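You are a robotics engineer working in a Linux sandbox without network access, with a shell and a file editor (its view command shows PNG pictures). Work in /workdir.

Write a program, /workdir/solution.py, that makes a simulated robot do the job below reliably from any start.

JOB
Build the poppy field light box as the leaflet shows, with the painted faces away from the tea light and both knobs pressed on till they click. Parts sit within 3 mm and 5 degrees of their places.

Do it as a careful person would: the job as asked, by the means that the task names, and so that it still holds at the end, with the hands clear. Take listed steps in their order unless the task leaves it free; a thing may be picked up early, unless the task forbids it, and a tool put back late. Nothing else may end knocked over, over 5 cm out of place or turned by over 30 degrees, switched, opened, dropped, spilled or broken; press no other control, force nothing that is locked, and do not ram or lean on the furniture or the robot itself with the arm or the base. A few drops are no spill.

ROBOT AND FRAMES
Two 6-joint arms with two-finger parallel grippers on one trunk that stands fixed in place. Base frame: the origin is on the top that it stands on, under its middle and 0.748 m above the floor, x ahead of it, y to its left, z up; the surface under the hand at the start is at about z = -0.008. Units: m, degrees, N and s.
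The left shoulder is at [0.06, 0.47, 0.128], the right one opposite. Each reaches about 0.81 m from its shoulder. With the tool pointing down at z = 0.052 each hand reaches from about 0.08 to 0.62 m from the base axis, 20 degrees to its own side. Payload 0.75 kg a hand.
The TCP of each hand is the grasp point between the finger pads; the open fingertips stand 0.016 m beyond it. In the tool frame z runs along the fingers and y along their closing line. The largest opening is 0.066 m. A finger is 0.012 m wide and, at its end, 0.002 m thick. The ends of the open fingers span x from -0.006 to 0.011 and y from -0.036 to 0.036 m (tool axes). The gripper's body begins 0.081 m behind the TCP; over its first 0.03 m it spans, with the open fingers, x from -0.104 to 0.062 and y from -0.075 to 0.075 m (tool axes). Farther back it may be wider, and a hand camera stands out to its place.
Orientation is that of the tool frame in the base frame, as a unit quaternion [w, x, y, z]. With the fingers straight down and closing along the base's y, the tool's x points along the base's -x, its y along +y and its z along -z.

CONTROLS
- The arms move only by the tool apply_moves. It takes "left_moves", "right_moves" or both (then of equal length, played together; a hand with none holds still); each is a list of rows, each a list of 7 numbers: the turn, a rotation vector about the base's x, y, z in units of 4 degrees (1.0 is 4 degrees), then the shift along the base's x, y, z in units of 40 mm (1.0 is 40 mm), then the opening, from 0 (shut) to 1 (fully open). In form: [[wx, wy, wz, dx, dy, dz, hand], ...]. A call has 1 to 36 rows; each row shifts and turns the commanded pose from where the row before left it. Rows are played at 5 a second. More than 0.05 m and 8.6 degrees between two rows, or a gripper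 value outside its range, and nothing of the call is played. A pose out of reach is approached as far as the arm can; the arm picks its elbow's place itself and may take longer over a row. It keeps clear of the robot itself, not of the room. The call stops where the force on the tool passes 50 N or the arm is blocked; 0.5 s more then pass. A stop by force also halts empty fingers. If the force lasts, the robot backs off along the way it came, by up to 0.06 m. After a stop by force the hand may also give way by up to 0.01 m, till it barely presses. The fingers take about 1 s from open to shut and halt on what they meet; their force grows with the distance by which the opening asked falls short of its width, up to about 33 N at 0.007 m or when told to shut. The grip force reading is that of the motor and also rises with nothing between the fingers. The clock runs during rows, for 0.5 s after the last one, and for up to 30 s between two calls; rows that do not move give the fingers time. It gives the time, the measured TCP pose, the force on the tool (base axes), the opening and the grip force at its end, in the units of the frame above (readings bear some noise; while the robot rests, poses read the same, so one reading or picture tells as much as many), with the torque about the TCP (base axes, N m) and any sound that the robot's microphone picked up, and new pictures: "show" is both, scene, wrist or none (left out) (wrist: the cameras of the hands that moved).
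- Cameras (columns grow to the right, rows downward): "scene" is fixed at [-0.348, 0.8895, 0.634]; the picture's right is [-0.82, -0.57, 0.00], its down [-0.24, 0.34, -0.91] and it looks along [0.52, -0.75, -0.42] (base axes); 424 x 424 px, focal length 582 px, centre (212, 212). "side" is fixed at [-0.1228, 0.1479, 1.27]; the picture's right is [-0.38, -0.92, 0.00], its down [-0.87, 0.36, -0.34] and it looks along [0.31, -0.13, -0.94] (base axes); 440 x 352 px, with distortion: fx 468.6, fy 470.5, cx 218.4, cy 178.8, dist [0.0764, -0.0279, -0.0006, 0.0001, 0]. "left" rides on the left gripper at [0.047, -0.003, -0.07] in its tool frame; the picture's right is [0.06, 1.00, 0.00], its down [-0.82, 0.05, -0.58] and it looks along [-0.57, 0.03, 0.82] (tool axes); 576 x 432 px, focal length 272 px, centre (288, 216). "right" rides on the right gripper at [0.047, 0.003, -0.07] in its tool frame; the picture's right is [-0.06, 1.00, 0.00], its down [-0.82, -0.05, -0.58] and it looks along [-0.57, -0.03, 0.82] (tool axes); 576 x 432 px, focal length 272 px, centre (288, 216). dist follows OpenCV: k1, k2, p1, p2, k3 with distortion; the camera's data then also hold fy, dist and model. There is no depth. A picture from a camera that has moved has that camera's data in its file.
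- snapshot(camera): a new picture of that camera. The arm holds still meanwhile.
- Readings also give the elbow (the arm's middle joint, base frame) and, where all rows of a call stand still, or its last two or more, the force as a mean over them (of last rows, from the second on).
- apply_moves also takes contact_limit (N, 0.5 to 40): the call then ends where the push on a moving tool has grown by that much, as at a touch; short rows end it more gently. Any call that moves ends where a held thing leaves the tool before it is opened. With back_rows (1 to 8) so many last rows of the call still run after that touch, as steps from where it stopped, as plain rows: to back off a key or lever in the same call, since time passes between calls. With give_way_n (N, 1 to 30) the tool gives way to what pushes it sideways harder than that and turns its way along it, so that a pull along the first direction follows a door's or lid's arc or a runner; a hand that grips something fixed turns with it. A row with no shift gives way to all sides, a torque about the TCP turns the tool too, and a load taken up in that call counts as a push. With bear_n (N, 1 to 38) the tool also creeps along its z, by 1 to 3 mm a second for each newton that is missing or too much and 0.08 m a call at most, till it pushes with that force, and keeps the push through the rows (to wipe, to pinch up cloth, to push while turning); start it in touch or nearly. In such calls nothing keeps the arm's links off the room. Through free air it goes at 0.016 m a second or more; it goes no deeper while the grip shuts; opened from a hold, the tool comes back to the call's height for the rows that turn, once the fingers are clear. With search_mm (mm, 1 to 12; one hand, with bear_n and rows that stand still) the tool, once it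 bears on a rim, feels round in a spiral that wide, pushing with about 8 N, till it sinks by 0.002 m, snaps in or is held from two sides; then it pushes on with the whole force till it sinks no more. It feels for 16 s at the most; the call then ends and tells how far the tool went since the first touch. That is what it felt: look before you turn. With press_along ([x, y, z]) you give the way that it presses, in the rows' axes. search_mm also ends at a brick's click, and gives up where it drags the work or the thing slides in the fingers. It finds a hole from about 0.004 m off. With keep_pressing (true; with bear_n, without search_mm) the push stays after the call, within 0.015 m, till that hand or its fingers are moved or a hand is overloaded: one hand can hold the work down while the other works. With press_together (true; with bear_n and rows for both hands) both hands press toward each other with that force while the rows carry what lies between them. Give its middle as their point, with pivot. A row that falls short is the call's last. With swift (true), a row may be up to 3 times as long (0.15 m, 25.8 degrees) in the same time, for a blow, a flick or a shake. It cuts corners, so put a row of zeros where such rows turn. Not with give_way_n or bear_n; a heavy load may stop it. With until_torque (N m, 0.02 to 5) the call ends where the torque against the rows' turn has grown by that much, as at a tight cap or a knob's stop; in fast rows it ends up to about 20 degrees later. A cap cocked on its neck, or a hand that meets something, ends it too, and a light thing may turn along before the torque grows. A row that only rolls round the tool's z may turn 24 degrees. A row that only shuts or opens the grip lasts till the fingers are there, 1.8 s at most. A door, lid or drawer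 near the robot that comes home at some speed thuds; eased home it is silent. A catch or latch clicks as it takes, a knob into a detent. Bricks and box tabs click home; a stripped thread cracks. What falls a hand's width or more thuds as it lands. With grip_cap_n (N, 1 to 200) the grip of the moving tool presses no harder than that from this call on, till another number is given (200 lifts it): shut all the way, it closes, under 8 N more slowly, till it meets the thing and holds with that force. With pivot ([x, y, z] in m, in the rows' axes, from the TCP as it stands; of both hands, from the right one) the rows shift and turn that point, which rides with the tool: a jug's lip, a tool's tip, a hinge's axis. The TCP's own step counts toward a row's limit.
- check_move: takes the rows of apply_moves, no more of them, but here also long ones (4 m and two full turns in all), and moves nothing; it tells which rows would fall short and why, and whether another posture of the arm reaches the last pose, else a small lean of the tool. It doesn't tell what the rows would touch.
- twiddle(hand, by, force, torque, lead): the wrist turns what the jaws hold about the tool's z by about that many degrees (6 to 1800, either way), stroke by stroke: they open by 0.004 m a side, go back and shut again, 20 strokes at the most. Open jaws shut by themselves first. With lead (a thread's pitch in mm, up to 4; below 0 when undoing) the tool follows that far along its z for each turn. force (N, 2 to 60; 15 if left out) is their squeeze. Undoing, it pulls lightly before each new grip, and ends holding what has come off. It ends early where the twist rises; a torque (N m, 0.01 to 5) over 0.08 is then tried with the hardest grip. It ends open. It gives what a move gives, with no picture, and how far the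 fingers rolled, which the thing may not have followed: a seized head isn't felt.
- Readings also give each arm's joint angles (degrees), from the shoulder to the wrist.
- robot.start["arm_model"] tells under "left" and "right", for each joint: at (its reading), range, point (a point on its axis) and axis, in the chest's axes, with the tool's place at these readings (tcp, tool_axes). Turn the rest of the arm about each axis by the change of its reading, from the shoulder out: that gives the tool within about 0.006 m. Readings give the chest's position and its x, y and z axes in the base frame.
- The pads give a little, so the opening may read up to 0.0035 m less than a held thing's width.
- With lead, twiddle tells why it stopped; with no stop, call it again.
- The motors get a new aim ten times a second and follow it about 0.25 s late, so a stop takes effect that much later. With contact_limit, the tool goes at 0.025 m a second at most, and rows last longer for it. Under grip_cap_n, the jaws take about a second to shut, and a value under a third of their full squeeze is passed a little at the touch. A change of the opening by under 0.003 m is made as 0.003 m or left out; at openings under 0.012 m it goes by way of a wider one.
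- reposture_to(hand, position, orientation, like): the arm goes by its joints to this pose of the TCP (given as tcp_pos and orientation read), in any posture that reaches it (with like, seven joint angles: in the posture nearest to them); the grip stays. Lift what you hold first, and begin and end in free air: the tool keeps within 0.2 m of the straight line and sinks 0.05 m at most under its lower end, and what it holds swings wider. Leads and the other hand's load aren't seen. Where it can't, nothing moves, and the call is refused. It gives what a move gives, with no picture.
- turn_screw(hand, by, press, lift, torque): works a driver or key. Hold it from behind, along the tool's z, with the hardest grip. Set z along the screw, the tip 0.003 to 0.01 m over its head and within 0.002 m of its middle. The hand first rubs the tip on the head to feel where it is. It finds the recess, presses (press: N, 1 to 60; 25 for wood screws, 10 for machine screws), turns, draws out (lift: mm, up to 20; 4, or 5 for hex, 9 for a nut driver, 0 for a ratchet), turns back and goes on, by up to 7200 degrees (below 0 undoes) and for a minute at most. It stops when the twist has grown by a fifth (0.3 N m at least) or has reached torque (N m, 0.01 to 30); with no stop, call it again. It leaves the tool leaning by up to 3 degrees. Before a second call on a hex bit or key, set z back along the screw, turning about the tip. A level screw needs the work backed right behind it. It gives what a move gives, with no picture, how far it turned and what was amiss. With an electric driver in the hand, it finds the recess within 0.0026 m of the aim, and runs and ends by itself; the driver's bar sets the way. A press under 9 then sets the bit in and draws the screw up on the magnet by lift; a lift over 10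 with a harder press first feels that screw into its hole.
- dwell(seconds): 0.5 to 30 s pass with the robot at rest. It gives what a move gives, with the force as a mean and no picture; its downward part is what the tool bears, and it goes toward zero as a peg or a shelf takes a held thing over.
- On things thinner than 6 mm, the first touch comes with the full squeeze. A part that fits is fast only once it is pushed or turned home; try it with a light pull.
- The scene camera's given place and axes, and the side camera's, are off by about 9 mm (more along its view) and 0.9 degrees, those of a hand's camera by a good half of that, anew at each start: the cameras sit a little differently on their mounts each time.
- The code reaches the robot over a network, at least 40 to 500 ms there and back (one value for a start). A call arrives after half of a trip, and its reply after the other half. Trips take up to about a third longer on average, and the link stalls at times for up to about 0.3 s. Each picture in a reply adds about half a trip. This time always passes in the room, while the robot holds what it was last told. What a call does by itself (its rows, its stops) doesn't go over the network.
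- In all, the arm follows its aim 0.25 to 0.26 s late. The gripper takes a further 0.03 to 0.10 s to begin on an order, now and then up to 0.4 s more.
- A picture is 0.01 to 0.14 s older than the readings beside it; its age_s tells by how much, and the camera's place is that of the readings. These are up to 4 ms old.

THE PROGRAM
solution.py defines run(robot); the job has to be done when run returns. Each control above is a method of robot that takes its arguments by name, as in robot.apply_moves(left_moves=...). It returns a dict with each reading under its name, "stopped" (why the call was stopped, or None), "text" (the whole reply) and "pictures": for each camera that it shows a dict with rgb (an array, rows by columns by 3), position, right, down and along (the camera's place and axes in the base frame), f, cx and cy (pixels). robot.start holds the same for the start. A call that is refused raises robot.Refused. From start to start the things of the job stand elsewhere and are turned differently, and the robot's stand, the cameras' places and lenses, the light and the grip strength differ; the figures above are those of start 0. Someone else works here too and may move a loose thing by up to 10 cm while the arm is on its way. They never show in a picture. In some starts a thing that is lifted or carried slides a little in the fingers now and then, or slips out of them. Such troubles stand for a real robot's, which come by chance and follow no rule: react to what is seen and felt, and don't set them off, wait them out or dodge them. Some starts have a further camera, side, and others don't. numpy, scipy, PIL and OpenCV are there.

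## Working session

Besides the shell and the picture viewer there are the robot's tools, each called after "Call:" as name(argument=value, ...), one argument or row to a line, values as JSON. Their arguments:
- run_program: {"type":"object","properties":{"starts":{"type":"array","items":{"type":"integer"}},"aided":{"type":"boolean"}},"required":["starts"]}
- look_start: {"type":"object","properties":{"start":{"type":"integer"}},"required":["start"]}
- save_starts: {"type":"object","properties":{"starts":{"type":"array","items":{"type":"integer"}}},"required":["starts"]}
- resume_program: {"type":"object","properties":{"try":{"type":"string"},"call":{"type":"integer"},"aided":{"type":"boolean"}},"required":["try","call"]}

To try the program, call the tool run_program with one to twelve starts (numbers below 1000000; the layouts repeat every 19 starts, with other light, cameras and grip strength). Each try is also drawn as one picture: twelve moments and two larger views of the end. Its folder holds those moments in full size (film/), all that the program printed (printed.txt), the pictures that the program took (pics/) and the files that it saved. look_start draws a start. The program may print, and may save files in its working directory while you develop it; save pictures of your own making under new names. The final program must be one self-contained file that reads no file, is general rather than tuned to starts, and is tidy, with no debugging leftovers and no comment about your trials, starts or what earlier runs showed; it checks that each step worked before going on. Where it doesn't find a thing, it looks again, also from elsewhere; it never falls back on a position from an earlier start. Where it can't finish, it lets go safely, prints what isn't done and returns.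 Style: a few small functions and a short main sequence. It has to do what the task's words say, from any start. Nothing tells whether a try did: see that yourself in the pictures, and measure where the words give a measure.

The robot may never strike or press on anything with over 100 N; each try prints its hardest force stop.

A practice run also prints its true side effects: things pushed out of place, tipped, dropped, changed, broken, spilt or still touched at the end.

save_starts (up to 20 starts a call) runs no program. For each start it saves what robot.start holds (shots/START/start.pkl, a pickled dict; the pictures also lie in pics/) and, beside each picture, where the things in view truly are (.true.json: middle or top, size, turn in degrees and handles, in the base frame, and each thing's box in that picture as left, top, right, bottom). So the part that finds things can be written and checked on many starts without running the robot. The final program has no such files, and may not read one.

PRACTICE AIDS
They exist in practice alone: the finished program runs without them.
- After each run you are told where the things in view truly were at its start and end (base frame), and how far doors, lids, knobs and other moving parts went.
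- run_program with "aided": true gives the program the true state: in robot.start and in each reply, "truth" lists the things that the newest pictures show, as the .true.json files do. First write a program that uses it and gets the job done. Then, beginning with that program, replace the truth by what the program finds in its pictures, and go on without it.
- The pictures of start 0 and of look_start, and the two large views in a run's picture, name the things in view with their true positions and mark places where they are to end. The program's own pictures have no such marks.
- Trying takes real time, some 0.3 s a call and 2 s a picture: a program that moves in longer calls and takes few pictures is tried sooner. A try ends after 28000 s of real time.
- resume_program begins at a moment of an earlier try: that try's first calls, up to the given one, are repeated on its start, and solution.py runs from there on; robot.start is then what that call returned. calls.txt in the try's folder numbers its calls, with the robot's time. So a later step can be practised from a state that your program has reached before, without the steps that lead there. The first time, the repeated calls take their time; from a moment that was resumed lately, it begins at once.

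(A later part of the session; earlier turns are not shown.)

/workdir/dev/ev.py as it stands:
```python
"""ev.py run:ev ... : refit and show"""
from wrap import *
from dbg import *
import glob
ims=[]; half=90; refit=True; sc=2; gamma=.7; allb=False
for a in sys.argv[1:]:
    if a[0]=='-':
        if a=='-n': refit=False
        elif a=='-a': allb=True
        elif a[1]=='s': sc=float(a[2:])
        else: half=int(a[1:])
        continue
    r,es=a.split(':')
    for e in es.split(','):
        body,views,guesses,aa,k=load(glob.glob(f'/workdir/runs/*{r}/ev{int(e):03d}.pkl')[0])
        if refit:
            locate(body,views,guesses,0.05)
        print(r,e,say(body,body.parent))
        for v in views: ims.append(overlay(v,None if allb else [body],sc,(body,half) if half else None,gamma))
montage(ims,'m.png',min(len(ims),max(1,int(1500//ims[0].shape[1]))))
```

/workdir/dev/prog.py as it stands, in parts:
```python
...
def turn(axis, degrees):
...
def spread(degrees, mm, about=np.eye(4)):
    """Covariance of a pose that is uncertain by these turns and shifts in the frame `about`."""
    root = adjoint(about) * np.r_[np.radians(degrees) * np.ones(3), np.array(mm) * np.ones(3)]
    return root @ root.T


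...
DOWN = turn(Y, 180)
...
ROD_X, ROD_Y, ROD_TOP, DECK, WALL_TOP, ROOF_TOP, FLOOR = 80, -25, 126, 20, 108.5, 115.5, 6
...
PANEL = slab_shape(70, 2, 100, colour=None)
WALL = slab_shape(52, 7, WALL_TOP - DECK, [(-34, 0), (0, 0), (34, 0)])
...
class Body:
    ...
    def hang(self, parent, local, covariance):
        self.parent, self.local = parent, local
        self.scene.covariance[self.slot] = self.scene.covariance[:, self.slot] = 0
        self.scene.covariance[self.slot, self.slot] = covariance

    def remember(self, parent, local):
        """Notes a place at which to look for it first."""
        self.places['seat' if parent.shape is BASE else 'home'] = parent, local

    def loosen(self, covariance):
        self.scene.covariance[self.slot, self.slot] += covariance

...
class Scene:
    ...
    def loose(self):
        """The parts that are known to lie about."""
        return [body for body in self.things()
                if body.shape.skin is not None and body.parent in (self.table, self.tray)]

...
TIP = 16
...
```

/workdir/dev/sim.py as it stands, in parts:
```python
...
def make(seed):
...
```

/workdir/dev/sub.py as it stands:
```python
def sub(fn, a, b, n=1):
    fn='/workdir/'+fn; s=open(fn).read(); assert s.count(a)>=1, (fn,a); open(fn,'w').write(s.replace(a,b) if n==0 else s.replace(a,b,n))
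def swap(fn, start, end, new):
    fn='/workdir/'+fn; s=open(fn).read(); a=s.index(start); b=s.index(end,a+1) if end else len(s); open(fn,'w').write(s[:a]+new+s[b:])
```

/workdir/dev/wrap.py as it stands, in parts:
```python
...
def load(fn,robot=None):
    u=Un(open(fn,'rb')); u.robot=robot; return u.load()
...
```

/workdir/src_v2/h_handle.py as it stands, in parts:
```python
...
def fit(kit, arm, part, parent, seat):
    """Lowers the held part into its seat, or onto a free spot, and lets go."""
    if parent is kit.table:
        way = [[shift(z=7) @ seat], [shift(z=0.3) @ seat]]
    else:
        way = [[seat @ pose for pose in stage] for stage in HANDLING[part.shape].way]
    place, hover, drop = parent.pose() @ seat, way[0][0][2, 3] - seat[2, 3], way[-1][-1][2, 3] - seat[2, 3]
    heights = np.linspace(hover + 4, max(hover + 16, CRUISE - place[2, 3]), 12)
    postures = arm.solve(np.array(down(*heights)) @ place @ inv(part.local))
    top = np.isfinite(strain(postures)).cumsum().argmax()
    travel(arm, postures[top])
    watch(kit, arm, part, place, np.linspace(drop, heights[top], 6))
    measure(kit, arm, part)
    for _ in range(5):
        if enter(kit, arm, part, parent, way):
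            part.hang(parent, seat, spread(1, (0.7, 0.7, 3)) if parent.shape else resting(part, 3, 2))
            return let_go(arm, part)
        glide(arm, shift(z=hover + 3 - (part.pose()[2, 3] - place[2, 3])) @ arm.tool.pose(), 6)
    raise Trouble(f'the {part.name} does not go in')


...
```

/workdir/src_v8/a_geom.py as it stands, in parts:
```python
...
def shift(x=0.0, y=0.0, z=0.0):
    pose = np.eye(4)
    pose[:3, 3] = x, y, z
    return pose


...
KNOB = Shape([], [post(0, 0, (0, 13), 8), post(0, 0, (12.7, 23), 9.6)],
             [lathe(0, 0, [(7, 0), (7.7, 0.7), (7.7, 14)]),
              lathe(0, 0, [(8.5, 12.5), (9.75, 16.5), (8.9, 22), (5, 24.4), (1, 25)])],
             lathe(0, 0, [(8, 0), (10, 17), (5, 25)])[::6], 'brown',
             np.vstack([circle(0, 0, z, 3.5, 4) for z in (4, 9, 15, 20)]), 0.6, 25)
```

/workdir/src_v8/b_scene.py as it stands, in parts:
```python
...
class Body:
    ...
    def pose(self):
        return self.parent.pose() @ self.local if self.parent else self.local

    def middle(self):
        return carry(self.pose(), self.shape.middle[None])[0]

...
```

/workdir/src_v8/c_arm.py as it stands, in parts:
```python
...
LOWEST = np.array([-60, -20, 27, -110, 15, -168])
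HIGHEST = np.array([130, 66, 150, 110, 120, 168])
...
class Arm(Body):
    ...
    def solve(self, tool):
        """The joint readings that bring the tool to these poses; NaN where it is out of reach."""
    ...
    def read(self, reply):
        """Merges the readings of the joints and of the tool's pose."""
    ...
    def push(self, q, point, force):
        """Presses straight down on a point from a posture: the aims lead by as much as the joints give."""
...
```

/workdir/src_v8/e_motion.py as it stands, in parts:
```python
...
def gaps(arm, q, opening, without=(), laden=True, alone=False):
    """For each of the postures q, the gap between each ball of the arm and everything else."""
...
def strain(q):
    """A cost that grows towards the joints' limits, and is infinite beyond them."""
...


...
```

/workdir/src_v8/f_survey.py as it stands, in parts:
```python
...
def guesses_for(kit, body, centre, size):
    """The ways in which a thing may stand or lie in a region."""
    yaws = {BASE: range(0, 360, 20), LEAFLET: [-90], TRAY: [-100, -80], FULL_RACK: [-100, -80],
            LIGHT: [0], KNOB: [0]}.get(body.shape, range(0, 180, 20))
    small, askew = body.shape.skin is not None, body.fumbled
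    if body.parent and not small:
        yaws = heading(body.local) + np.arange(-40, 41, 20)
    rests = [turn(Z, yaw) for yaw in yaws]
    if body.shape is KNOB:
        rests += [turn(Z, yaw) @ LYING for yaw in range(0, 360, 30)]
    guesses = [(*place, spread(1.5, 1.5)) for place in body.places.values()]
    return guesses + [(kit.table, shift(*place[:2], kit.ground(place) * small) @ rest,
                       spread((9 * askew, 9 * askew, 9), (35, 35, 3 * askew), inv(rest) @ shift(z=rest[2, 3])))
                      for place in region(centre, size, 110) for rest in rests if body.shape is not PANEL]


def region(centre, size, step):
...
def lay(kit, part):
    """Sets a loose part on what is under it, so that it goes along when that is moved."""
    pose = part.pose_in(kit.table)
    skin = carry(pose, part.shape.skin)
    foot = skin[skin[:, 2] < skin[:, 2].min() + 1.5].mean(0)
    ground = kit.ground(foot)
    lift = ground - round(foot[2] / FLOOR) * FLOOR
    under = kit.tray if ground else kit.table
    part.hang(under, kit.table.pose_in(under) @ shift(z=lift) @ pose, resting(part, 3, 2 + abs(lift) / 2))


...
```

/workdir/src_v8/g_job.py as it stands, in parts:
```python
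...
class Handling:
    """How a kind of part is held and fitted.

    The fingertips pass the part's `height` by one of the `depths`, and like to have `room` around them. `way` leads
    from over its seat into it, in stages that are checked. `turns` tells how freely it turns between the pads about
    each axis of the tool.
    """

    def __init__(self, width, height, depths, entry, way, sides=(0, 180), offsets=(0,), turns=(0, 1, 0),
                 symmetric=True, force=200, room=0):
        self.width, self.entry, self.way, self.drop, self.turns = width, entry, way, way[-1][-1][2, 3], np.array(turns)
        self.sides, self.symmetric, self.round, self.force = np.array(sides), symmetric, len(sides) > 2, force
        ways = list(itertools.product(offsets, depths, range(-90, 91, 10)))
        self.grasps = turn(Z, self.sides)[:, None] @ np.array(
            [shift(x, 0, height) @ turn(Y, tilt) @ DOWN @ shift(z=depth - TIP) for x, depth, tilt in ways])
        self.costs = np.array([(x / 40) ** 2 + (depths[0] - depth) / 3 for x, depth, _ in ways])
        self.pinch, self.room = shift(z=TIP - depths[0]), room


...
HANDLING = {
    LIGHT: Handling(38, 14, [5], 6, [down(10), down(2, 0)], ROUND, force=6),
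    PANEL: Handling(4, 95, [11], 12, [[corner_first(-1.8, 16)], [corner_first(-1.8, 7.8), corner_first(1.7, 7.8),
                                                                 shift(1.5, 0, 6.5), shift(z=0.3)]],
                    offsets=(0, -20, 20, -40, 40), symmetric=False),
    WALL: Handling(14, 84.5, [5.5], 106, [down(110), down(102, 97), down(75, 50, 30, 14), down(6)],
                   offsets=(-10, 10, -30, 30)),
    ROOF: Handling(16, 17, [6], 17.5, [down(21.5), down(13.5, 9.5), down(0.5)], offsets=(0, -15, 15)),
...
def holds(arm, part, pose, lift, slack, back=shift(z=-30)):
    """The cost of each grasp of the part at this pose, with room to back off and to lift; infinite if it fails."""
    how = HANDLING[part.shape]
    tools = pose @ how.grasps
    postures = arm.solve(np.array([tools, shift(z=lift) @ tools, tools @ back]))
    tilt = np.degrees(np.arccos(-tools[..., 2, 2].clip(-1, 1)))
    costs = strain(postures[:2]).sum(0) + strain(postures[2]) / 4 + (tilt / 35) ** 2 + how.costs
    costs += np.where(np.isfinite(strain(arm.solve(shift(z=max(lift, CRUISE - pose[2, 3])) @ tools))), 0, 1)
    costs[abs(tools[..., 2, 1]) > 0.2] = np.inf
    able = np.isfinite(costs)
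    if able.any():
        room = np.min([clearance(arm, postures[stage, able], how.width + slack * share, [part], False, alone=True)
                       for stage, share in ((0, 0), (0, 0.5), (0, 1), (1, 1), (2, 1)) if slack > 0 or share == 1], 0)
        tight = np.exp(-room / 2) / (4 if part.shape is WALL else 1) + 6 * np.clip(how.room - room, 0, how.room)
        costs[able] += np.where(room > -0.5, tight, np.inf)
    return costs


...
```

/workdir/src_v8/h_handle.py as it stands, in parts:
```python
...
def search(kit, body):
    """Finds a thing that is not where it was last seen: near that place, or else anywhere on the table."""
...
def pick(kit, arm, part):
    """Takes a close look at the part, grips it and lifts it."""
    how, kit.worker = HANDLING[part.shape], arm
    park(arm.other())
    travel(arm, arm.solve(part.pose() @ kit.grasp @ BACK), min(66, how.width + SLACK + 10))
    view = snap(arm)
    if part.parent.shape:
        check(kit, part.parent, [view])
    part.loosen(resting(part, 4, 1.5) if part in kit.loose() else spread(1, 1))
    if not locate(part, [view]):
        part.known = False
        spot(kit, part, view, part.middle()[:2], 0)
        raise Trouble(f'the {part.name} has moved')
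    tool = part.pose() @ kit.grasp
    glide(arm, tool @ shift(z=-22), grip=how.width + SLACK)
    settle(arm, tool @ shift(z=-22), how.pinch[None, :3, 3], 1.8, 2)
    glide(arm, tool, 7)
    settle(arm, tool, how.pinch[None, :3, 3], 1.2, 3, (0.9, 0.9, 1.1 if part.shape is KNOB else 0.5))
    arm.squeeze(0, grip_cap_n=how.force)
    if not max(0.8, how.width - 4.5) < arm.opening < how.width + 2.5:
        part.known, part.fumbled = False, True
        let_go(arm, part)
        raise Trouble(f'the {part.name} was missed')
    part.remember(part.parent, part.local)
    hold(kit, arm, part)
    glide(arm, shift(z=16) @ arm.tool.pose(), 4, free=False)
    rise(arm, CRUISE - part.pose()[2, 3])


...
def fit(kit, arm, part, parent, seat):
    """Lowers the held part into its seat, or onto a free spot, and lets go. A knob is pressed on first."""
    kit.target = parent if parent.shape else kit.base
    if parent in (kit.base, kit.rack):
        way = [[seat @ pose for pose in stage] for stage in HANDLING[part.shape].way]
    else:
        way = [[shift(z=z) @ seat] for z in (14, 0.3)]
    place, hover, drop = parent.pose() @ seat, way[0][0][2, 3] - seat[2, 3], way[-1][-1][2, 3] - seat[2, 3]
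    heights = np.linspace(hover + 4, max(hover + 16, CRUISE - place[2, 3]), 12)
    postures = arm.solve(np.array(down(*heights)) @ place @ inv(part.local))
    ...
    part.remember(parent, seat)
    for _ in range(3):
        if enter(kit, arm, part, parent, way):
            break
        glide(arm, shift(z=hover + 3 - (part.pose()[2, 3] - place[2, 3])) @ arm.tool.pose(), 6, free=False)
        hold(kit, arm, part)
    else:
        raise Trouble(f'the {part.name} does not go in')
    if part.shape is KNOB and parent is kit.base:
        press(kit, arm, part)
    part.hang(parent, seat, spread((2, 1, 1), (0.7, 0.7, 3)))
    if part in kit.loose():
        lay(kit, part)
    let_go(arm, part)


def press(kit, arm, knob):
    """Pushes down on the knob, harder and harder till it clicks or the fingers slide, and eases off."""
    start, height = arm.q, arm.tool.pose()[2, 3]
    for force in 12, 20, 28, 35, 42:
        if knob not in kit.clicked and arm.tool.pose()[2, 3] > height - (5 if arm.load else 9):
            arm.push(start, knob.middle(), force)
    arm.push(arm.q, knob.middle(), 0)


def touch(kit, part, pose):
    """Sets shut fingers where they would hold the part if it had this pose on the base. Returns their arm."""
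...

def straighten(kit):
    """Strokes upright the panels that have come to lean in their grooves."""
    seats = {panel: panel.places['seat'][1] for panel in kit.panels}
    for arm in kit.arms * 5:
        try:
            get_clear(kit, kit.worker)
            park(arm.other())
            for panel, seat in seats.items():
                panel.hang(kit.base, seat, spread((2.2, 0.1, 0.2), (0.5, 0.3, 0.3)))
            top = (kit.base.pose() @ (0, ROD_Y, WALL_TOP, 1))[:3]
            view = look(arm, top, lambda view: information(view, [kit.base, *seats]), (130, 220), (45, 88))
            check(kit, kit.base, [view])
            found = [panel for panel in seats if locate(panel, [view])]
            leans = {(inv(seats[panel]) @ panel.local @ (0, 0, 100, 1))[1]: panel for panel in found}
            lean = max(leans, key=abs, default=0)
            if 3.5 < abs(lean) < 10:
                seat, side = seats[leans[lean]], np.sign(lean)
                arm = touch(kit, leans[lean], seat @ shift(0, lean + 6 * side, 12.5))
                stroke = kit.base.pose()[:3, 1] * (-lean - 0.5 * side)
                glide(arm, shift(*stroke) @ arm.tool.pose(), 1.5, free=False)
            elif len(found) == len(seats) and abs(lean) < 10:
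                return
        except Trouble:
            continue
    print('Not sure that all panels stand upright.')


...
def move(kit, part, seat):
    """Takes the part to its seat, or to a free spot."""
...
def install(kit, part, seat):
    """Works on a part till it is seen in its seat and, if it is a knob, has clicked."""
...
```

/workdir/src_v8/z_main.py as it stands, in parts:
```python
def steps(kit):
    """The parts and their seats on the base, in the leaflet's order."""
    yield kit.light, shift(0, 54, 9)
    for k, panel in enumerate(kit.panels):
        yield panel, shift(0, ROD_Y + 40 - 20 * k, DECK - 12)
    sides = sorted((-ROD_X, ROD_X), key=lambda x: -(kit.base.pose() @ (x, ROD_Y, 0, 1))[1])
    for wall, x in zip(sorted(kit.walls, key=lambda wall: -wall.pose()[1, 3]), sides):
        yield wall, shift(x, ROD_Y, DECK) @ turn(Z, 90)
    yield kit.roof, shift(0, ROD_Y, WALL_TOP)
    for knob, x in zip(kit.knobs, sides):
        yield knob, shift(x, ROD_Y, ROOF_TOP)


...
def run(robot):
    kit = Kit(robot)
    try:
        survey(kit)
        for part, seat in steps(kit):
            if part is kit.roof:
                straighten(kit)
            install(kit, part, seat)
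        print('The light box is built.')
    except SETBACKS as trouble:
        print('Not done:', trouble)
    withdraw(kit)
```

```bash
cd /workdir && sed -n 596,640p runs/030_start683804/dev.txt | cut -c1-150; python - <<'E'
import pickle
C=pickle.load(open('/workdir/runs/030_start683804/calls.pkl','rb'))
for n,name,kw,o in C:
    if 330<n<406:
        for t in o.get('truth') or []:
            if 'tea' in t['name']: print(n,t['centre'],t['tilt'],end=' | ')
E
echo; grep -n -A12 "TROUBLE 46" runs/030_start988330/dev.txt | cut -c1-150; grep -n -B4 -A3 "TROUBLE 56" runs/030_start988330/dev.txt | cut -c1-150
```

```text
  travel c371 right [ 58.   8. 120. -17.  78. -33.] err [-0.2  0.3 -0.6 -0.1  0.2 -0. ]
  ev224 c372 r  ok  parts board [ 258.8 -233.5    0. ] yaw -92.3 tilt 0.0 match 0.97 on table n [75] S0 0.1s
  ev225 c372 r  ok  knob [100.4  13.3  14. ] yaw -164.6 tilt 83.2 match 0.83 on parts board n [36] S0 0.1s
  settle 0.30 in 0
  settle 1.25 in 3
 squeeze c378 0 -> 17.8 F 33.3
  travel c382 right [ 45.  30.  71.  56.  60. -77.] err [ 0.  -0.   0.4 -0.1  0.2 -0.4]
  travel c383 left [  33.   40.   48.   32.  105. -104.] err [-0.   0.5 -1.   0.   0.5  0.3]
  ev226 c384 l  ok  base [275.7  13.9  -0. ] yaw -173.4 tilt 0.0 match 0.93 on table n [150] S0 0.1s
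  ev227 c384 l  ok  knob [12. -0. 22.] yaw -179.9 tilt 131.2 match 0.96 on right tool n [26] S0 0.0s
 measure c384 in base [-78.4 -24.5 152.8] in tool [12. -0. 22.]
 BIAS knob 0 -0.0 -1.0 -0.0
  settle 1.91 in 0
 lower c384 z155.0 err [-0.3  1.7 -2.2] [-0.  -0.8  0.5]
  settle 0.78 in 0
 lower c385 z132.0 err [0.2 0.6 1.2] [-0.2 -0.1  0.2]
  ev228 c387 l+r  ok  base [275.7  13.9  -0. ] yaw -173.4 tilt 0.0 match 0.93 on table n [150, 5] S0 0.1s
  ev229 c387 l+r  ok  knob [12.2 -0.2 22. ] yaw -179.8 tilt 131.4 match 0.85 on right tool n [25, 34] S0 0.1s
  ev230 c387 l+r  ok  knob [12.2 -0.2 22. ] yaw -179.7 tilt 131.7 match 0.86 on right tool n [25, 36] S0 0.1s
 measure c387 in base [-79.6 -25.2 133.2] in tool [12.2 -0.2 22. ]
 BIAS knob 1 -0.0 -1.0 0.6
  settle 0.45 in 5
 lower c392 z130.0 err [-0.2 -0.1 -1. ] [ 0.1  0.1 -0.1]
 lower c393 z122.0 err [0.  0.4 1. ] [-0.1 -0.   0.2]
 lower c394 z118.0 err [-0.1 -0.2  0.2] [-0.1 -0.  -0.1]
  ev231 c395 l  ok  base [275.7  13.8  -0. ] yaw -173.4 tilt 0.0 match 0.94 on table n [145] S0 0.1s
  ev232 c395 l  ok  knob [12.3 -0.2 22.4] yaw -179.8 tilt 131.7 match 0.91 on right tool n [24] S0 0.0s
 measure c395 in base [-80.2 -25.2 117.8] in tool [12.3 -0.2 22.4]
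 BIAS knob 0 0.7 -1.0 1.0
 OFFSET c395 knob aside 0.3 above -0.2
 PRESS 2 False
 squeeze c399 27 -> 27.0 F 0.1
  MOVED c402 yellow wheat p [-2.  1.  0.] at [267.  45.  53.] yaw -172.0 tilt 0
  MOVED c402 purple hill pa [-1.  2.  0.] at [270.  26.  53.] yaw -172.0 tilt 0
  MOVED c402 blue sky panel [-1.  2.  0.] at [272.   6.  53.] yaw -172.0 tilt 0
  MOVED c402 side wall [-1.  2.  0.] at [347.  56.  59.] yaw 8.0 tilt 0
  MOVED c402 side wall [-2.  1.  0.] at [188.  35.  59.] yaw -173.0 tilt 0
  MOVED c402 electric tea l [4. 2. 4.] at [282. -32.  25.] yaw 73.0 tilt 14
  MOVED c402 dark wooden kn [ 16. 381. 114.] at [346.  56. 124.] yaw -120.0 tilt 0
  ev233 c403 l+r  ok  base [274.5  15.2  -0. ] yaw -173.2 tilt 0.0 match 0.95 on table n [145, 0] S0 0.1s
  ev234 c403 l+r  ok  knob [-79.6 -25.  116.7] yaw -80.0 tilt 0.4 match 0.94 on base n [35, 34] S0 0.1s
 OFFSET c403 knob aside 0.4 above 1.3
  travel c404 right [ 25.  -5.  85.   0. 100.  -0.] err [-0.1  0.3 -0.5  0.1  0.1 -0. ]
  travel c405 left [ 52.  27.  60.   7.  91. -57.] err [ 0.  -0.1  0.5 -0.2 -0.3 -0.2]
  ev235 c406 l  ok  base [274.7  15.2  -0. ] yaw -173.2 tilt 0.0 match 0.83 on table n [49] S0 0.1s
331 [0.278, -0.034, 0.021] 0 | 332 [0.278, -0.034, 0.021] 0 | 333 [0.278, -0.034, 0.021] 0 | 334 [0.278, -0.034, 0.021] 0 | 335 [0.278, -0.034, 0.021] 0 | 336 [0.278, -0.034, 0.021] 0 | 337 [0.278, -0.034, 0.021] 0 | 338 [0.278, -0.034, 0.021] 0 | 339 [0.278, -0.034, 0.021] 0 | 340 [0.278, -0.034, 0.021] 0 | 341 [0.278, -0.034, 0.021] 0 | 342 [0.278, -0.034, 0.021] 0 | 343 [0.278, -0.034, 0.021] 0 | 344 [0.278, -0.034, 0.021] 0 | 345 [0.278, -0.034, 0.021] 0 | 346 [0.278, -0.034, 0.021] 0 | 347 [0.278, -0.034, 0.021] 0 | 348 [0.278, -0.034, 0.021] 0 | 349 [0.278, -0.034, 0.021] 0 | 350 [0.278, -0.034, 0.021] 0 | 351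 [0.278, -0.034, 0.021] 0 | 352 [0.278, -0.034, 0.021] 0 | 353 [0.278, -0.034, 0.021] 0 | 354 [0.278, -0.034, 0.021] 0 | 355 [0.278, -0.034, 0.021] 0 | 356 [0.278, -0.034, 0.021] 0 | 357 [0.278, -0.034, 0.021] 0 | 358 [0.278, -0.034, 0.021] 0 | 359 [0.278, -0.034, 0.021] 0 | 360 [0.278, -0.034, 0.021] 0 | 361 [0.278, -0.034, 0.021] 0 | 362 [0.278, -0.034, 0.021] 0 | 363 [0.278, -0.034, 0.021] 0 | 364 [0.278, -0.034, 0.021] 0 | 365 [0.278, -0.034, 0.021] 0 | 366 [0.278, -0.034, 0.021] 0 | 367 [0.278, -0.034, 0.021] 0 | 368 [0.278, -0.034, 0.021] 0 | 369 [0.278, -0.034, 0.021] 0 | 370 [0.278, -0.034, 0.021] 0 | 371 [0.278, -0.034, 0.021] 0 | 372 [0.278, -0.034, 0.021] 0 | 373 [0.278, -0.034, 0.021] 0 | 374 [0.278, -0.034, 0.021] 0 | 375 [0.278, -0.034, 0.021] 0 | 376 [0.278, -0.034, 0.021] 0 | 377 [0.278, -0.034, 0.021] 0 | 378 [0.278, -0.034, 0.021] 0 | 379 [0.278, -0.034, 0.021] 0 | 380 [0.278, -0.034, 0.021] 0 | 381 [0.278, -0.034, 0.021] 0 | 382 [0.278, -0.034, 0.021] 0 | 383 [0.278, -0.034, 0.021] 0 | 384 [0.278, -0.034, 0.021] 0 | 385 [0.278, -0.034, 0.021] 0 | 386 [0.278, -0.034, 0.021] 0 | 387 [0.278, -0.034, 0.021] 0 | 388 [0.278, -0.034, 0.021] 0 | 389 [0.278, -0.034, 0.021] 0 | 390 [0.278, -0.034, 0.021] 0 | 391 [0.278, -0.034, 0.021] 0 | 392 [0.278, -0.034, 0.021] 0 | 393 [0.278, -0.034, 0.021] 0 | 394 [0.278, -0.034, 0.021] 0 | 395 [0.278, -0.034, 0.021] 0 | 396 [0.278, -0.034, 0.021] 0 | 397 [0.282, -0.032, 0.025] 14 | 398 [0.282, -0.032, 0.025] 14 | 399 [0.282, -0.032, 0.025] 14 | 400 [0.282, -0.032, 0.025] 14 | 401 [0.282, -0.032, 0.025] 14 | 402 [0.282, -0.032, 0.025] 14 | 403 [0.282, -0.032, 0.025] 14 | 404 [0.282, -0.032, 0.025] 14 | 405 [0.282, -0.032, 0.025] 14 | 
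93:  TROUBLE 46 the tea light has moved
94-PLAN c47 tea light right tilt 20/20 base [ 0. 54.  9.]
95-  travel c48 right [  25.   15.  104.   21.   72. -121.] err [-0.1 -0.  -0.2  0.1  0.3 -0.3]
96-  ev050 c49 r  ok  parts board [ 260.9 -218.5   -0. ] yaw -87.4 tilt 0.0 match 0.90 on table n [100] S0 0.1s
97-  ev051 c49 r  ok  parts board [ 260.9 -219.    -0. ] yaw -87.5 tilt 0.0 match 0.91 on table n [101] S0 0.1s
98-  ev052 c49 r  ok  tea light [23.2 91.1  6. ] yaw 83.1 tilt 0.0 match 0.92 on parts board n [71] S0 0.0s
99-  settle 0.28 in 0
100-  settle 0.51 in 0
101- squeeze c52 0 -> 36.2 F 7.7
102-  travel c56 right [ 68.  40.  41.  14.  84. -42.] err [ 0.1 -0.1 -0.2  0.  -0.3  0.1]
103-  TROUBLE 56 no free way for the left arm
104-  travel c59 left [108.  -5. 131. -50.  62. 109.] err [-0.  -0.1 -0.   0.2 -0.1 -0.2]
105-  ev053 c60 l  ok  base [228.1  40.4   0. ] yaw -12.5 tilt 0.0 match 0.95 on table n [476] S0 0.1s
99-  settle 0.28 in 0
100-  settle 0.51 in 0
101- squeeze c52 0 -> 36.2 F 7.7
102-  travel c56 right [ 68.  40.  41.  14.  84. -42.] err [ 0.1 -0.1 -0.2  0.  -0.3  0.1]
103:  TROUBLE 56 no free way for the left arm
104-  travel c59 left [108.  -5. 131. -50.  62. 109.] err [-0.  -0.1 -0.   0.2 -0.1 -0.2]
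105-  ev053 c60 l  ok  base [228.1  40.4   0. ] yaw -12.5 tilt 0.0 match 0.95 on table n [476] S0 0.1s
106-  ev054 c60 l  ok  tea light [ 5.1  0.2 22.9] yaw -41.7 tilt 160.8 match 0.80 on right tool n [51] S0 0.0s
```

```bash
cd /workdir && python - <<'E'
import pickle
C=pickle.load(open('/workdir/runs/030_start683804/calls.pkl','rb'))
for n,name,kw,o in C:
    if 393<n<400 and name!='snapshot':
        print(n,name,o.get('right_tcp_pos'),o.get('right_force'),o.get('right_gripper_width'),o.get('right_finger_force'),[ (t['name'][:9],t['centre'],t['yaw'],t['tilt']) for t in o['truth'] if 'grooved' in t['name'] or 'knob' in t['name'] and t['centre'][2]>.1],[l for l in o['text'].split('\n') if 'heard' in l])
E
grep -h PRESS runs/0{22,25,30}_*/dev.txt | sort | uniq -c; grep -c TOUCH runs/030*/dev.txt | cut -d: -f2 | tr '\n' ' '; cd dev; OMP_NUM_THREADS=1 python ev.py -n -0 -s1.2 030_start683804:232 030_start683804:235
```

```text
394 apply_moves [0.3625, 0.041, 0.1531] [2.3, 1.5, 3.3] 0.0178 33.0 [('grooved b', [0.272, 0.019, 0.058], -173.0, 0), ('dark wood', [0.348, 0.054, 0.126], -92.0, 1)] []
396 apply_moves [0.3628, 0.0414, 0.1514] [-3.9, -2.9, 12.9] 0.0178 33.3 [('grooved b', [0.272, 0.019, 0.058], -173.0, 0), ('dark wood', [0.348, 0.055, 0.124], -92.0, 0)] []
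397 apply_moves [0.3623, 0.0405, 0.1441] [-0.4, -1.5, 19.4] 0.0141 33.3 [('grooved b', [0.271, 0.02, 0.058], -172.0, 0), ('dark wood', [0.347, 0.057, 0.127], -96.0, 5)] []
398 apply_moves [0.3624, 0.0404, 0.145] [-2.8, -4.7, -2.1] 0.0137 32.9 [('grooved b', [0.271, 0.02, 0.058], -172.0, 0), ('dark wood', [0.347, 0.057, 0.128], -96.0, 5)] []
399 apply_moves [0.3625, 0.0403, 0.145] [1.2, -0.4, -1.6] 0.027 0.1 [('grooved b', [0.271, 0.02, 0.058], -172.0, 0), ('dark wood', [0.346, 0.056, 0.124], -120.0, 0)] []
      1  PRESS 1 False
     35  PRESS 1 True
      8  PRESS 2 False
     15  PRESS 2 True
      4  PRESS 3 False
     10  PRESS 3 True
      4  PRESS 4 True
0 0 3 3 1 0 1 1 1 0 1 2 030_start683804 232 knob [12.2 -0.2 22. ] yaw -179.8 tilt 131.4 match 0.86
030_start683804 235 base [274.5  15.1  -0. ] yaw -173.2 tilt 0.0 match 0.95
```

View /workdir/dev/m.png

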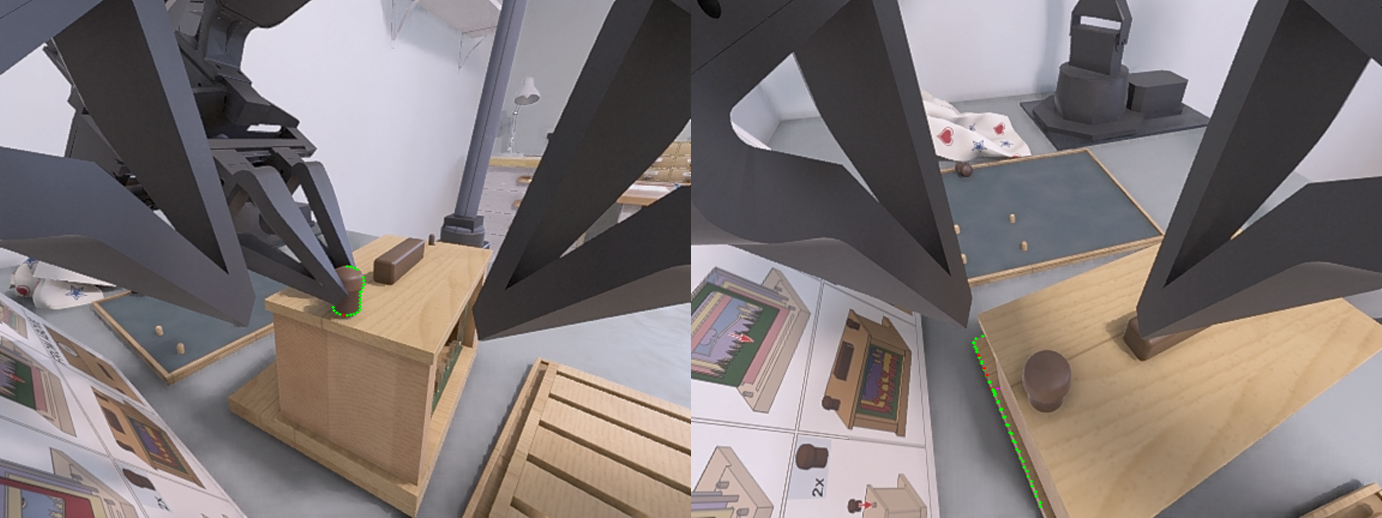

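```bash
cd /workdir
cat > dev/presses.py <<'E'
import pickle,glob,re,sys,numpy as np
for d in sorted(sum([glob.glob(f'/workdir/runs/{r}_start*') for r in sys.argv[1:]],[])):
    L=open(d+'/dev.txt').read().split('\n'); C={c[0]:c for c in pickle.load(open(d+'/calls.pkl','rb'))}
    clicks=[n for n,c in C.items() if re.search('heard:.*(snap|click)',c[3]['text'])]
    for n in clicks:
        o=C[n][3]; s='left' if 'left_moves' in C[n][2] else 'right'
        if o[s+'_gripper_width']>0.004: continue
        b=lambda m:[np.array(t['centre'])*1000 for t in C[m][3].get('truth') or [] if 'grooved' in t['name']][:1]
        print(d[-10:],n,s[0],'z',[round((C[m][3][s+'_tcp_pos'][2]-o[s+'_tcp_pos'][2])*1000,1) for m in range(n-4,n+2) if s+'_tcp_pos' in C[m][3]],'F',o[s+'_force'],'base',[x-y for x,y in zip(b(n+1),b(n-5))])
E
python dev/presses.py 019 022 025 030
```

```text
19_start11 379 l z [8.9, 10.3, 1.7, 1.2, 0.0, 0.2] F [-2.9, 3.1, 19.4] base [array([0., 0., 0.])]
19_start11 426 r z [9.5, 1.7, 1.2, 1.0, 0.0, 0.3] F [-0.1, 1.0, 33.7] base [array([0., 0., 0.])]
19_start12 398 l z [8.9, 11.2, 1.5, 0.9, 0.0, 0.1] F [2.2, -3.4, 25.0] base [array([0., 0., 0.])]
19_start14 536 l z [2.3, 0.9, 0.9, 0.8, 0.0, 0.5] F [-2.8, 4.6, 30.3] base [array([0., 0., 0.])]
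19_start14 582 r z [8.4, 0.6, 0.6, 0.6, 0.0, -0.3] F [0.6, -1.1, 31.7] base [array([0., 0., 0.])]
19_start15 651 r z [10.8, 9.5, 10.2, 1.1, 0.0, 0.1] F [-0.4, 0.2, 18.8] base [array([0., 1., 0.])]
25_start50 417 l z [9.9, 8.9, 1.7, 1.4, 0.0, 0.1] F [-1.6, 1.6, 20.3] base [array([0., 0., 0.])]
25_start51 458 l z [4.8, 9.6, 7.0, 1.6, 0.0, 0.5] F [-0.6, -2.1, 13.5] base [array([0., 0., 0.])]
25_start51 504 l z [8.1, 6.7, 1.4, -0.1, 0.0, 1.3] F [0.4, -0.9, 25.2] base [array([0., 0., 0.])]
25_start55 361 l z [8.3, 10.3, 1.3, 1.0, 0.0, 0.2] F [0.7, -2.4, 26.6] base [array([0., 0., 0.])]
25_start55 412 r z [9.8, 1.6, 1.1, 0.9, 0.0, 0.1] F [-0.6, 1.8, 30.4] base [array([0., 0., 0.])]
tart555887 363 l z [10.2, 3.0, 1.2, 1.0, 0.0, 0.2] F [-1.2, 1.9, 26.7] base [array([0., 0., 0.])]
tart555887 408 l z [9.2, 8.9, 1.3, 0.8, 0.0, 0.0] F [-0.6, 8.0, 20.2] base [array([0., 0., 0.])]
tart653259 412 l z [10.8, 4.1, 1.1, 1.1, 0.0, 0.0] F [-0.6, 1.3, 24.3] base [array([0., 0., 0.])]
tart653259 461 r z [9.0, 9.2, 1.1, 0.7, 0.0, 0.2] F [-0.3, 0.4, 26.9] base [array([0., 0., 0.])]
tart683804 414 l z [1.3, 0.4, 0.3, 0.3, 0.0, 0.0] F [1.3, 1.1, 36.5] base [array([0., 0., 0.])]
tart775939 438 l z [9.2, 9.4, 2.5, 0.9, 0.0, 0.2] F [-0.2, 0.4, 20.6] base [array([0., 0., 0.])]
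tart988330 385 l z [1.3, 1.1, 0.3, 0.2, 0.0, 0.0] F [-0.1, 2.7, 35.0] base [array([0., 0., 0.])]
tart988330 431 l z [9.1, 12.8, 1.2, 1.0, 0.0, 0.1] F [3.5, -5.6, 30.8] base [array([0., 0., 0.])]
```

```bash
cd /workdir && cat dev/sub.py && cat > /tmp/e1.py <<'E'
import sys; sys.path.insert(0,'/workdir/dev')
from sub import *
H='src/h_handle.py'
sub(H,'''and lets go. A knob is pressed on first."""''','''and lets go."""''')
sub(H,'''    if part.shape is KNOB and parent is kit.base:
        press(kit, arm, part)
''','')
sub(H,'''def press(kit, arm, knob):
    """Pushes down on the knob, harder and harder till it clicks or the fingers slide, and eases off."""
    start, height = arm.q, arm.tool.pose()[2, 3]
    for force in 12, 20, 28, 35, 42:
        if knob not in kit.clicked and arm.tool.pose()[2, 3] > height - (5 if arm.load else 9):
            arm.push(start, knob.middle(), force)
    arm.push(arm.q, knob.middle(), 0)


''','')
sub(H,'''def straighten(kit):''','''def press(kit, knob):
    """Pushes on the knob with shut fingertips, harder and harder till it clicks or they slide, and eases off."""
    arm = touch(kit, knob, shift(z=14) @ knob.local)
    start, height = arm.q, arm.tool.pose()[2, 3]
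    for force in 12, 20, 28, 35, 42:
        if knob not in kit.clicked and arm.tool.pose()[2, 3] > height - 9:
            arm.push(start, knob.middle(), force)
    arm.push(arm.q, knob.middle(), 0)


def straighten(kit):''')
E
python /tmp/e1.py; grep -n "press(kit, touch\|4 if part.shape is KNOB\|def steps\|def run\|def install" src/*.py; cat dev/sim.py | head -70
```

```text
def sub(fn, a, b, n=1):
    fn='/workdir/'+fn; s=open(fn).read(); assert s.count(a)>=1, (fn,a); open(fn,'w').write(s.replace(a,b) if n==0 else s.replace(a,b,n))
def swap(fn, start, end, new):
    fn='/workdir/'+fn; s=open(fn).read(); a=s.index(start); b=s.index(end,a+1) if end else len(s); open(fn,'w').write(s[:a]+new+s[b:])
src/h_handle.py:270:            if max(offset(part, kit.base.pose() @ seat)) < (4 if part.shape is KNOB else 2.3):
src/h_handle.py:299:def install(kit, part, seat):
src/h_handle.py:311:                press(kit, touch(kit, part, shift(z=14) @ part.local), part)
src/z_main.py:3:def steps(kit):
src/z_main.py:42:def run(robot):
"""kinematic dry run of the planner on the true layouts"""
from dbg import *
import os,json,sys,time,glob
def make(seed):
    n=seed%19; G=np.random.default_rng(seed)
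    class R:
        start=pickle.load(open(f'/workdir/shots/{n}/start.pkl','rb'))
        def snapshot(s,camera): return s.start
    kit=Kit(R()); T={}
    for f in glob.glob(f'/workdir/shots/{n}/pics/*.true.json'):
        for t in json.load(open(f))['things']: T[t['name'],tuple(t['centre'])]=t
    T=list(T.values()); z0=[t for t in T if t['name']=='grooved base'][0]['foot_top_z'][0]*1000; kit.table.local=shift(z=z0)
    def get(name): return [t for t in T if name in t['name']]
    def P(t,z): return shift(t['centre'][0]*1000,t['centre'][1]*1000,z)@turn(Z,t['yaw'])
    def put(b,p,par=None): b.hang(par or kit.table,p,spread(.1,.3)); b.known=True
    put(kit.base,P(get('grooved')[0],0)); put(kit.tray,P(get('case parts')[0],0)); put(kit.rack,P(get('cut-out')[0],0)); kit.rack.shape=RACK
    put(kit.leaflet,P(get('leaflet')[0],0)@shift(y=-96.5)); put(kit.light,P(get('tea light')[0],6)); put(kit.roof,P(get('roof')[0],6))
    for b,c in zip(kit.panels,PAINTS): put(b,inv(kit.rack.local)@P(get(c+' ')[-1] if c!='yellow' else get('wheat')[0],6),kit.rack); b.name=c
    for b,t in zip(kit.walls,get('side wall')): put(b,P(t,6)@turn(Z,90))
    for b,t in zip(kit.knobs,get('knob')): put(b,P(t,6) if t['tilt']<40 else P(t,6)@shift(-12,0,8)@turn(Y,83.2))
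    for a in kit.arms: a.q=REST*1.; a.local=G.standard_normal(6)*(1,1,1,2,2,2)*(seed>18); kit.covariance[a.slot]*=.01; kit.covariance[a.camera.slot]*=.01
    return kit
def follow(s,path,grip=None,free=True):
    s.demand(path); s.q=path[-1]
    if grip is not None: s.grip=s.opening=grip
def squeeze(s,grip,**k): s.grip=grip; s.opening=grip if grip else HANDLING[CUR[0].shape].width
Arm.send=lambda s,aims,grip,**k:s.scene.listen({'text':'heard: click'})
Arm.anchor=lambda s,q:follow(s,[q])
Arm.follow=follow; Arm.squeeze=squeeze; CUR=[0]
def loc(body,views,*a,**k):
    N.append(sum(len(v.edges_of(body)) for v in views)); body.match=1; return True
prog.locate=loc; N=[]
P0=prog.plan
def plan_(kit,part,seat):
    t=time.time(); r=P0(kit,part,seat); arm,par,pl=r; g=kit.grasp; a=(part.pose()@g)[2,2]; b=(par.pose()@pl@g)[2,2]
    print(f"{part.name[:2]}:{arm.side[0]}{np.degrees(np.arccos(-a*.99999)):.0f}/{np.degrees(np.arccos(-b*.99999)):.0f}"+(f"d{(inv(g)@(0,0,16.5,1))[2]:.1f}g{min(clearance(arm,arm.solve(part.pose()@g),w,[part],False,alone=True) for w in (20,24,28,32,36)):.1f}" if part.shape is KNOB else '')+('' if par is kit.base else '>'+str(pl[:2,3].round().astype(int))),end=' ',flush=True); return r
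prog.plan=plan_
ini=Trouble.__init__; Trouble.__init__=lambda s,m:(print('['+m[:14]+']',end=''),ini(s,m))[0]
if __name__=='__main__':
  for n in map(int,sys.argv[1:]):
    kit=make(n); t=time.time(); print(n,end=': ')
    try:
        for i,(part,seat) in enumerate(list(steps(kit))):
            CUR[0]=part
            if i<int(os.environ.get('FROM',0)): part.hang(kit.base,seat,spread(.1,.1)); part.remember(kit.base,seat)
            else:
                if i==8: straighten(kit); [print(touch(kit,p,p.local@shift(0,12,12.5)).side[0],end='') or get_clear(kit,kit.worker) for p in kit.panels[::4]]
                install(kit,part,seat)
                if i>8: touch(kit,part,shift(z=15)@part.local)
    except Trouble as e: print('FAILED',end='')
    print(f'{time.time()-t:.0f}s')
```

```bash
cd /workdir && cat > /tmp/e2.py <<'E'
import sys; sys.path.insert(0,'/workdir/dev')
from sub import *
H='src/h_handle.py'; G='src/g_job.py'; F='src/f_survey.py'; M='src/z_main.py'
sub(H,'press(kit, touch(kit, part, shift(z=14) @ part.local), part)','press(kit, part)')
sub(H,'(4 if part.shape is KNOB else 2.3)','(4 if HANDLING[part.shape].round else 2.3)')
sub(H,'if part in kit.loose() else spread(1, 1))','if part in kit.loose() else spread((2, 1, 1), 1))')
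sub(M,'yield kit.light, shift(0, 54, 9)','yield kit.light, RECESS')
sub(M,'def steps(kit):','RECESS = shift(0, 54, 9)\n\n\ndef steps(kit):')
sub(M,'''        print('The light box is built.')''','''        kit.light.loosen(spread(6, 2))  # nothing holds it down, so it may have been jolted
        install(kit, kit.light, RECESS)
        print('The light box is built.')''')
sub(F,'lift = ground - round(foot[2] / FLOOR) * FLOOR','lift = ground - FLOOR * (foot[2] > FLOOR / 2)')
sub(F,'''"""The ways in which a thing may stand or lie in a region."""''','''"""The ways in which a thing may stand or lie in a region. A fumbled slab may lean where it was handled."""''')
sub(F,'''for place in body.places.values()]
''','''for place in body.places.values()]
    if askew and body.shape in (PANEL, WALL):
        guesses += [(parent, local @ shift(z=9) @ turn(X, lean), spread((4, 1.5, 3), (4, 6, 4)))
                    for parent, local in body.places.values() for lean in range(-50, 51, 10)]
''')
swap(G,'''    The fingertips pass the part's''','''        self.pinch, self.room''','''    The fingertips pass the part's `height` by one of the `depths`, and like to have `room` around them. Where its top
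    is blocked they take it from one end, at one of the `flanks` (x, z). `way` leads from over its seat into it, in
    stages that are checked. `turns` tells how freely it turns between the pads about each axis of the tool.
    """

    def __init__(self, width, height, depths, entry, way, sides=(0, 180), offsets=(0,), flanks=(), turns=(0, 1, 0),
                 symmetric=True, force=200, room=0):
        self.width, self.entry, self.way, self.drop, self.turns = width, entry, way, way[-1][-1][2, 3], np.array(turns)
        self.sides, self.symmetric, self.round, self.force = np.array(sides), symmetric, len(sides) > 2, force
        ways = list(itertools.product(offsets, [height], depths, range(-90, 91, 10)))
        ways += [(end * x, z, depths[0], end * tilt) for x, z in flanks for end in (-1, 1) for tilt in (50, 60, 70, 80)]
        self.grasps = turn(Z, self.sides)[:, None] @ np.array(
            [shift(x, 0, z) @ turn(Y, tilt) @ DOWN @ shift(z=depth - TIP) for x, z, depth, tilt in ways])
        self.costs = np.array([(x / 40) ** 2 + 15 * (z < height) + (depths[0] - depth) / 3 for x, z, depth, _ in ways])
''')
sub(G,'offsets=(0, -20, 20, -40, 40), symmetric','offsets=(0, -20, 20, -40, 40), flanks=[(68, 58), (68, 46), (68, 34)], symmetric')
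sub(G,'offsets=(-10, 10, -30, 30))','offsets=(-10, 10, -30, 30), flanks=[(45, 52), (45, 40), (45, 28)])')
sub(G,'costs[abs(tools[..., 2, 1]) > 0.2] = np.inf','costs[how.round & (abs(tools[..., 2, 1]) > 0.2)] = np.inf')
E
python /tmp/e2.py && bash dev/build.sh; awk 'length>120' dev/prog.py; head -8 src/z_main.py
cat > dev/simlean.py <<'E'
"""dry run: a panel left leaning on its neighbour"""
from sim import *
for n in map(int,sys.argv[1:]):
  for k,lean in (0,25),(0,-25),(1,-25),(2,25):
    kit=make(n); print(n,k,lean,end=': '); S=list(steps(kit))
    for part,seat in S[:k+1]: part.hang(kit.base,seat,spread(.1,.1)); part.remember(kit.base,seat)
    part,seat=S[k+1]; CUR[0]=part; part.remember(kit.rack,part.local)
    part.hang(kit.rack,part.local@shift(z=12.5)@turn(X,lean),spread(.1,.1)); part.fumbled=True
    try: move(kit,part,seat); part.parent is kit.base or install(kit,part,seat); print('ok',end=' | ')
    except Trouble as e: print('FAILED',end=' | ')
  print()
E
cd dev; OMP_NUM_THREADS=1 python simlean.py 18 0 1 2 3 > o1.txt 2>&1 & cd /workdir/dev; OMP_NUM_THREADS=1 python simlean.py 5 7 9 11 15 > o2.txt 2>&1; wait; cat o1.txt o2.txt | cut -c1-330
```

```text
RECESS = shift(0, 54, 9)


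def steps(kit):
    """The parts and their seats on the base, in the leaflet's order."""
    yield kit.light, RECESS
18 0 25: [no way to take]FAILED | 18 0 -25: [no way to take]FAILED | 18 1 -25: [no way to take]FAILED | 18 2 25: [no way to take]FAILED | 
0 0 25: [no way to take]FAILED | 0 0 -25: [no way to take]FAILED | 0 1 -25: [no way to take]FAILED | 0 2 25: [no way to take]FAILED | 
1 0 25: [no way to take]FAILED | 1 0 -25: [no way to take]FAILED | 1 1 -25: [no way to take]FAILED | 1 2 25: [no way to take]FAILED | 
2 0 25: [no way to take]FAILED | 2 0 -25: [no way to take]FAILED | 2 1 -25: [no way to take]FAILED | 2 2 25: [no way to take]FAILED | 
3 0 25: [no way to take]FAILED | 3 0 -25: [no way to take]FAILED | 3 1 -25: [no way to take]FAILED | 3 2 25: [no way to take]FAILED | 
5 0 25: [no way to take]FAILED | 5 0 -25: [no way to take]FAILED | 5 1 -25: [no way to take]FAILED | 5 2 25: [no way to take]FAILED | 
7 0 25: [no way to take]FAILED | 7 0 -25: [no way to take]FAILED | 7 1 -25: [no way to take]FAILED | 7 2 25: [no way to take]FAILED | 
9 0 25: [no way to take]FAILED | 9 0 -25: [no way to take]FAILED | 9 1 -25: [no way to take]FAILED | 9 2 25: [no way to take]FAILED | 
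11 0 25: [no way to take]FAILED | 11 0 -25: [no way to take]FAILED | 11 1 -25: [no way to take]FAILED | 11 2 25: [no way to take]FAILED | 
15 0 25: [no way to take]FAILED | 15 0 -25: [no way to take]FAILED | 15 1 -25: [no way to take]FAILED | 15 2 25: ye:r63/60>[ 0 72] ye:l0/0 ok | 
```

```bash
cd /workdir/dev && cat > t13.py <<'E'
from sim import *
np.set_printoptions(linewidth=200,suppress=True)
for n,k,lean in (18,2,25),(0,0,25),(2,1,-25):
    kit=make(n); S=list(steps(kit))
    for part,seat in S[:k+1]: part.hang(kit.base,seat,spread(.1,.1))
    part,seat=S[k+1]; part.hang(kit.rack,part.local@shift(z=12.5)@turn(X,lean),spread(.1,.1))
    how=HANDLING[PANEL]; T=(part.pose()@how.grasps)[:,-16:-8]
    for arm in kit.arms:
        q=arm.solve(T)
        for s in 0,1:
            for w in (0,2,4,6):
                if np.isfinite(q[s,w]).all() and (np.minimum(q[s,w]-LOWEST,HIGHEST-q[s,w])>-12).all():
                    g=gaps(arm,q[s,w],20,[part],False,True); print(n,arm.side[0],s,w,q[s,w].round(),strain(q[s,w]).round(1),g.min().round(1),g.argmin(),g[:36].min().round(1))
E
OMP_NUM_THREADS=1 python t13.py
```

```text
18 l 0 0 [   4.   -4.  152.   83.   51. -172.] inf -4.5 12 -4.5
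18 l 0 2 [ -5.  14. 147.  82.  73. 173.] inf -15.9 36 -4.6
18 l 0 4 [ 72.  37.  84. -35. 102.  -6.] 0.1 -33.7 44 -4.5
18 l 0 6 [ 71.  51.  70. -38. 122.  -8.] inf -36.1 46 -4.2
18 l 1 0 [ 72.  37.  84. -35. 102. 174.] inf -5.6 45 -4.5
18 l 1 2 [ 71.  51.  70. -38. 122. 172.] inf -36.1 46 -4.2
18 l 1 4 [  4.  -4. 152.  83.  51.   8.] inf -11.1 44 -4.5
18 l 1 6 [ -5.  14. 147.  82.  73.  -7.] 1.6 -58.4 44 -4.6
18 r 0 4 [  72.   40.   79.  -42.   10. -165.] inf -33.7 44 -4.5
18 r 1 0 [ 72.  40.  79. -42.  10.  15.] inf -5.6 45 -4.5
0 l 0 4 [ 77.  38.  83. -23. 108.   7.] 0.6 -8.1 40 -4.6
0 l 0 6 [ 75.  51.  70. -23. 128.   6.] inf -23.4 44 -7.4
0 l 1 0 [  77.   38.   83.  -23.  108. -173.] inf -8.1 36 -4.6
0 l 1 2 [  75.   51.   70.  -23.  128. -174.] inf -7.4 34 -7.4
2 l 0 0 [  13.   21.  114.   54.   75. -103.] 0.0 -5.4 13 -5.4
2 l 0 2 [   7.   26.  121.   72.   80. -120.] 0.0 -4.3 13 -4.3
2 l 1 4 [ 13.  21. 114.  54.  75.  77.] 0.0 -11.1 44 -5.4
2 l 1 6 [  7.  26. 121.  72.  80.  60.] 0.0 -28.5 44 -4.3
2 r 0 4 [ 54.  42.  75.  65.  42. 120.] 0.0 -26.8 43 -5.4
2 r 0 6 [ 54.  41.  90. 115.  38.  73.] inf -40.5 45 -4.5
2 r 1 0 [ 54.  42.  75.  65.  42. -60.] 0.0 -10.2 45 -5.4
2 r 1 2 [  54.   41.   90.  115.   38. -107.] inf -40.5 45 -4.5
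```

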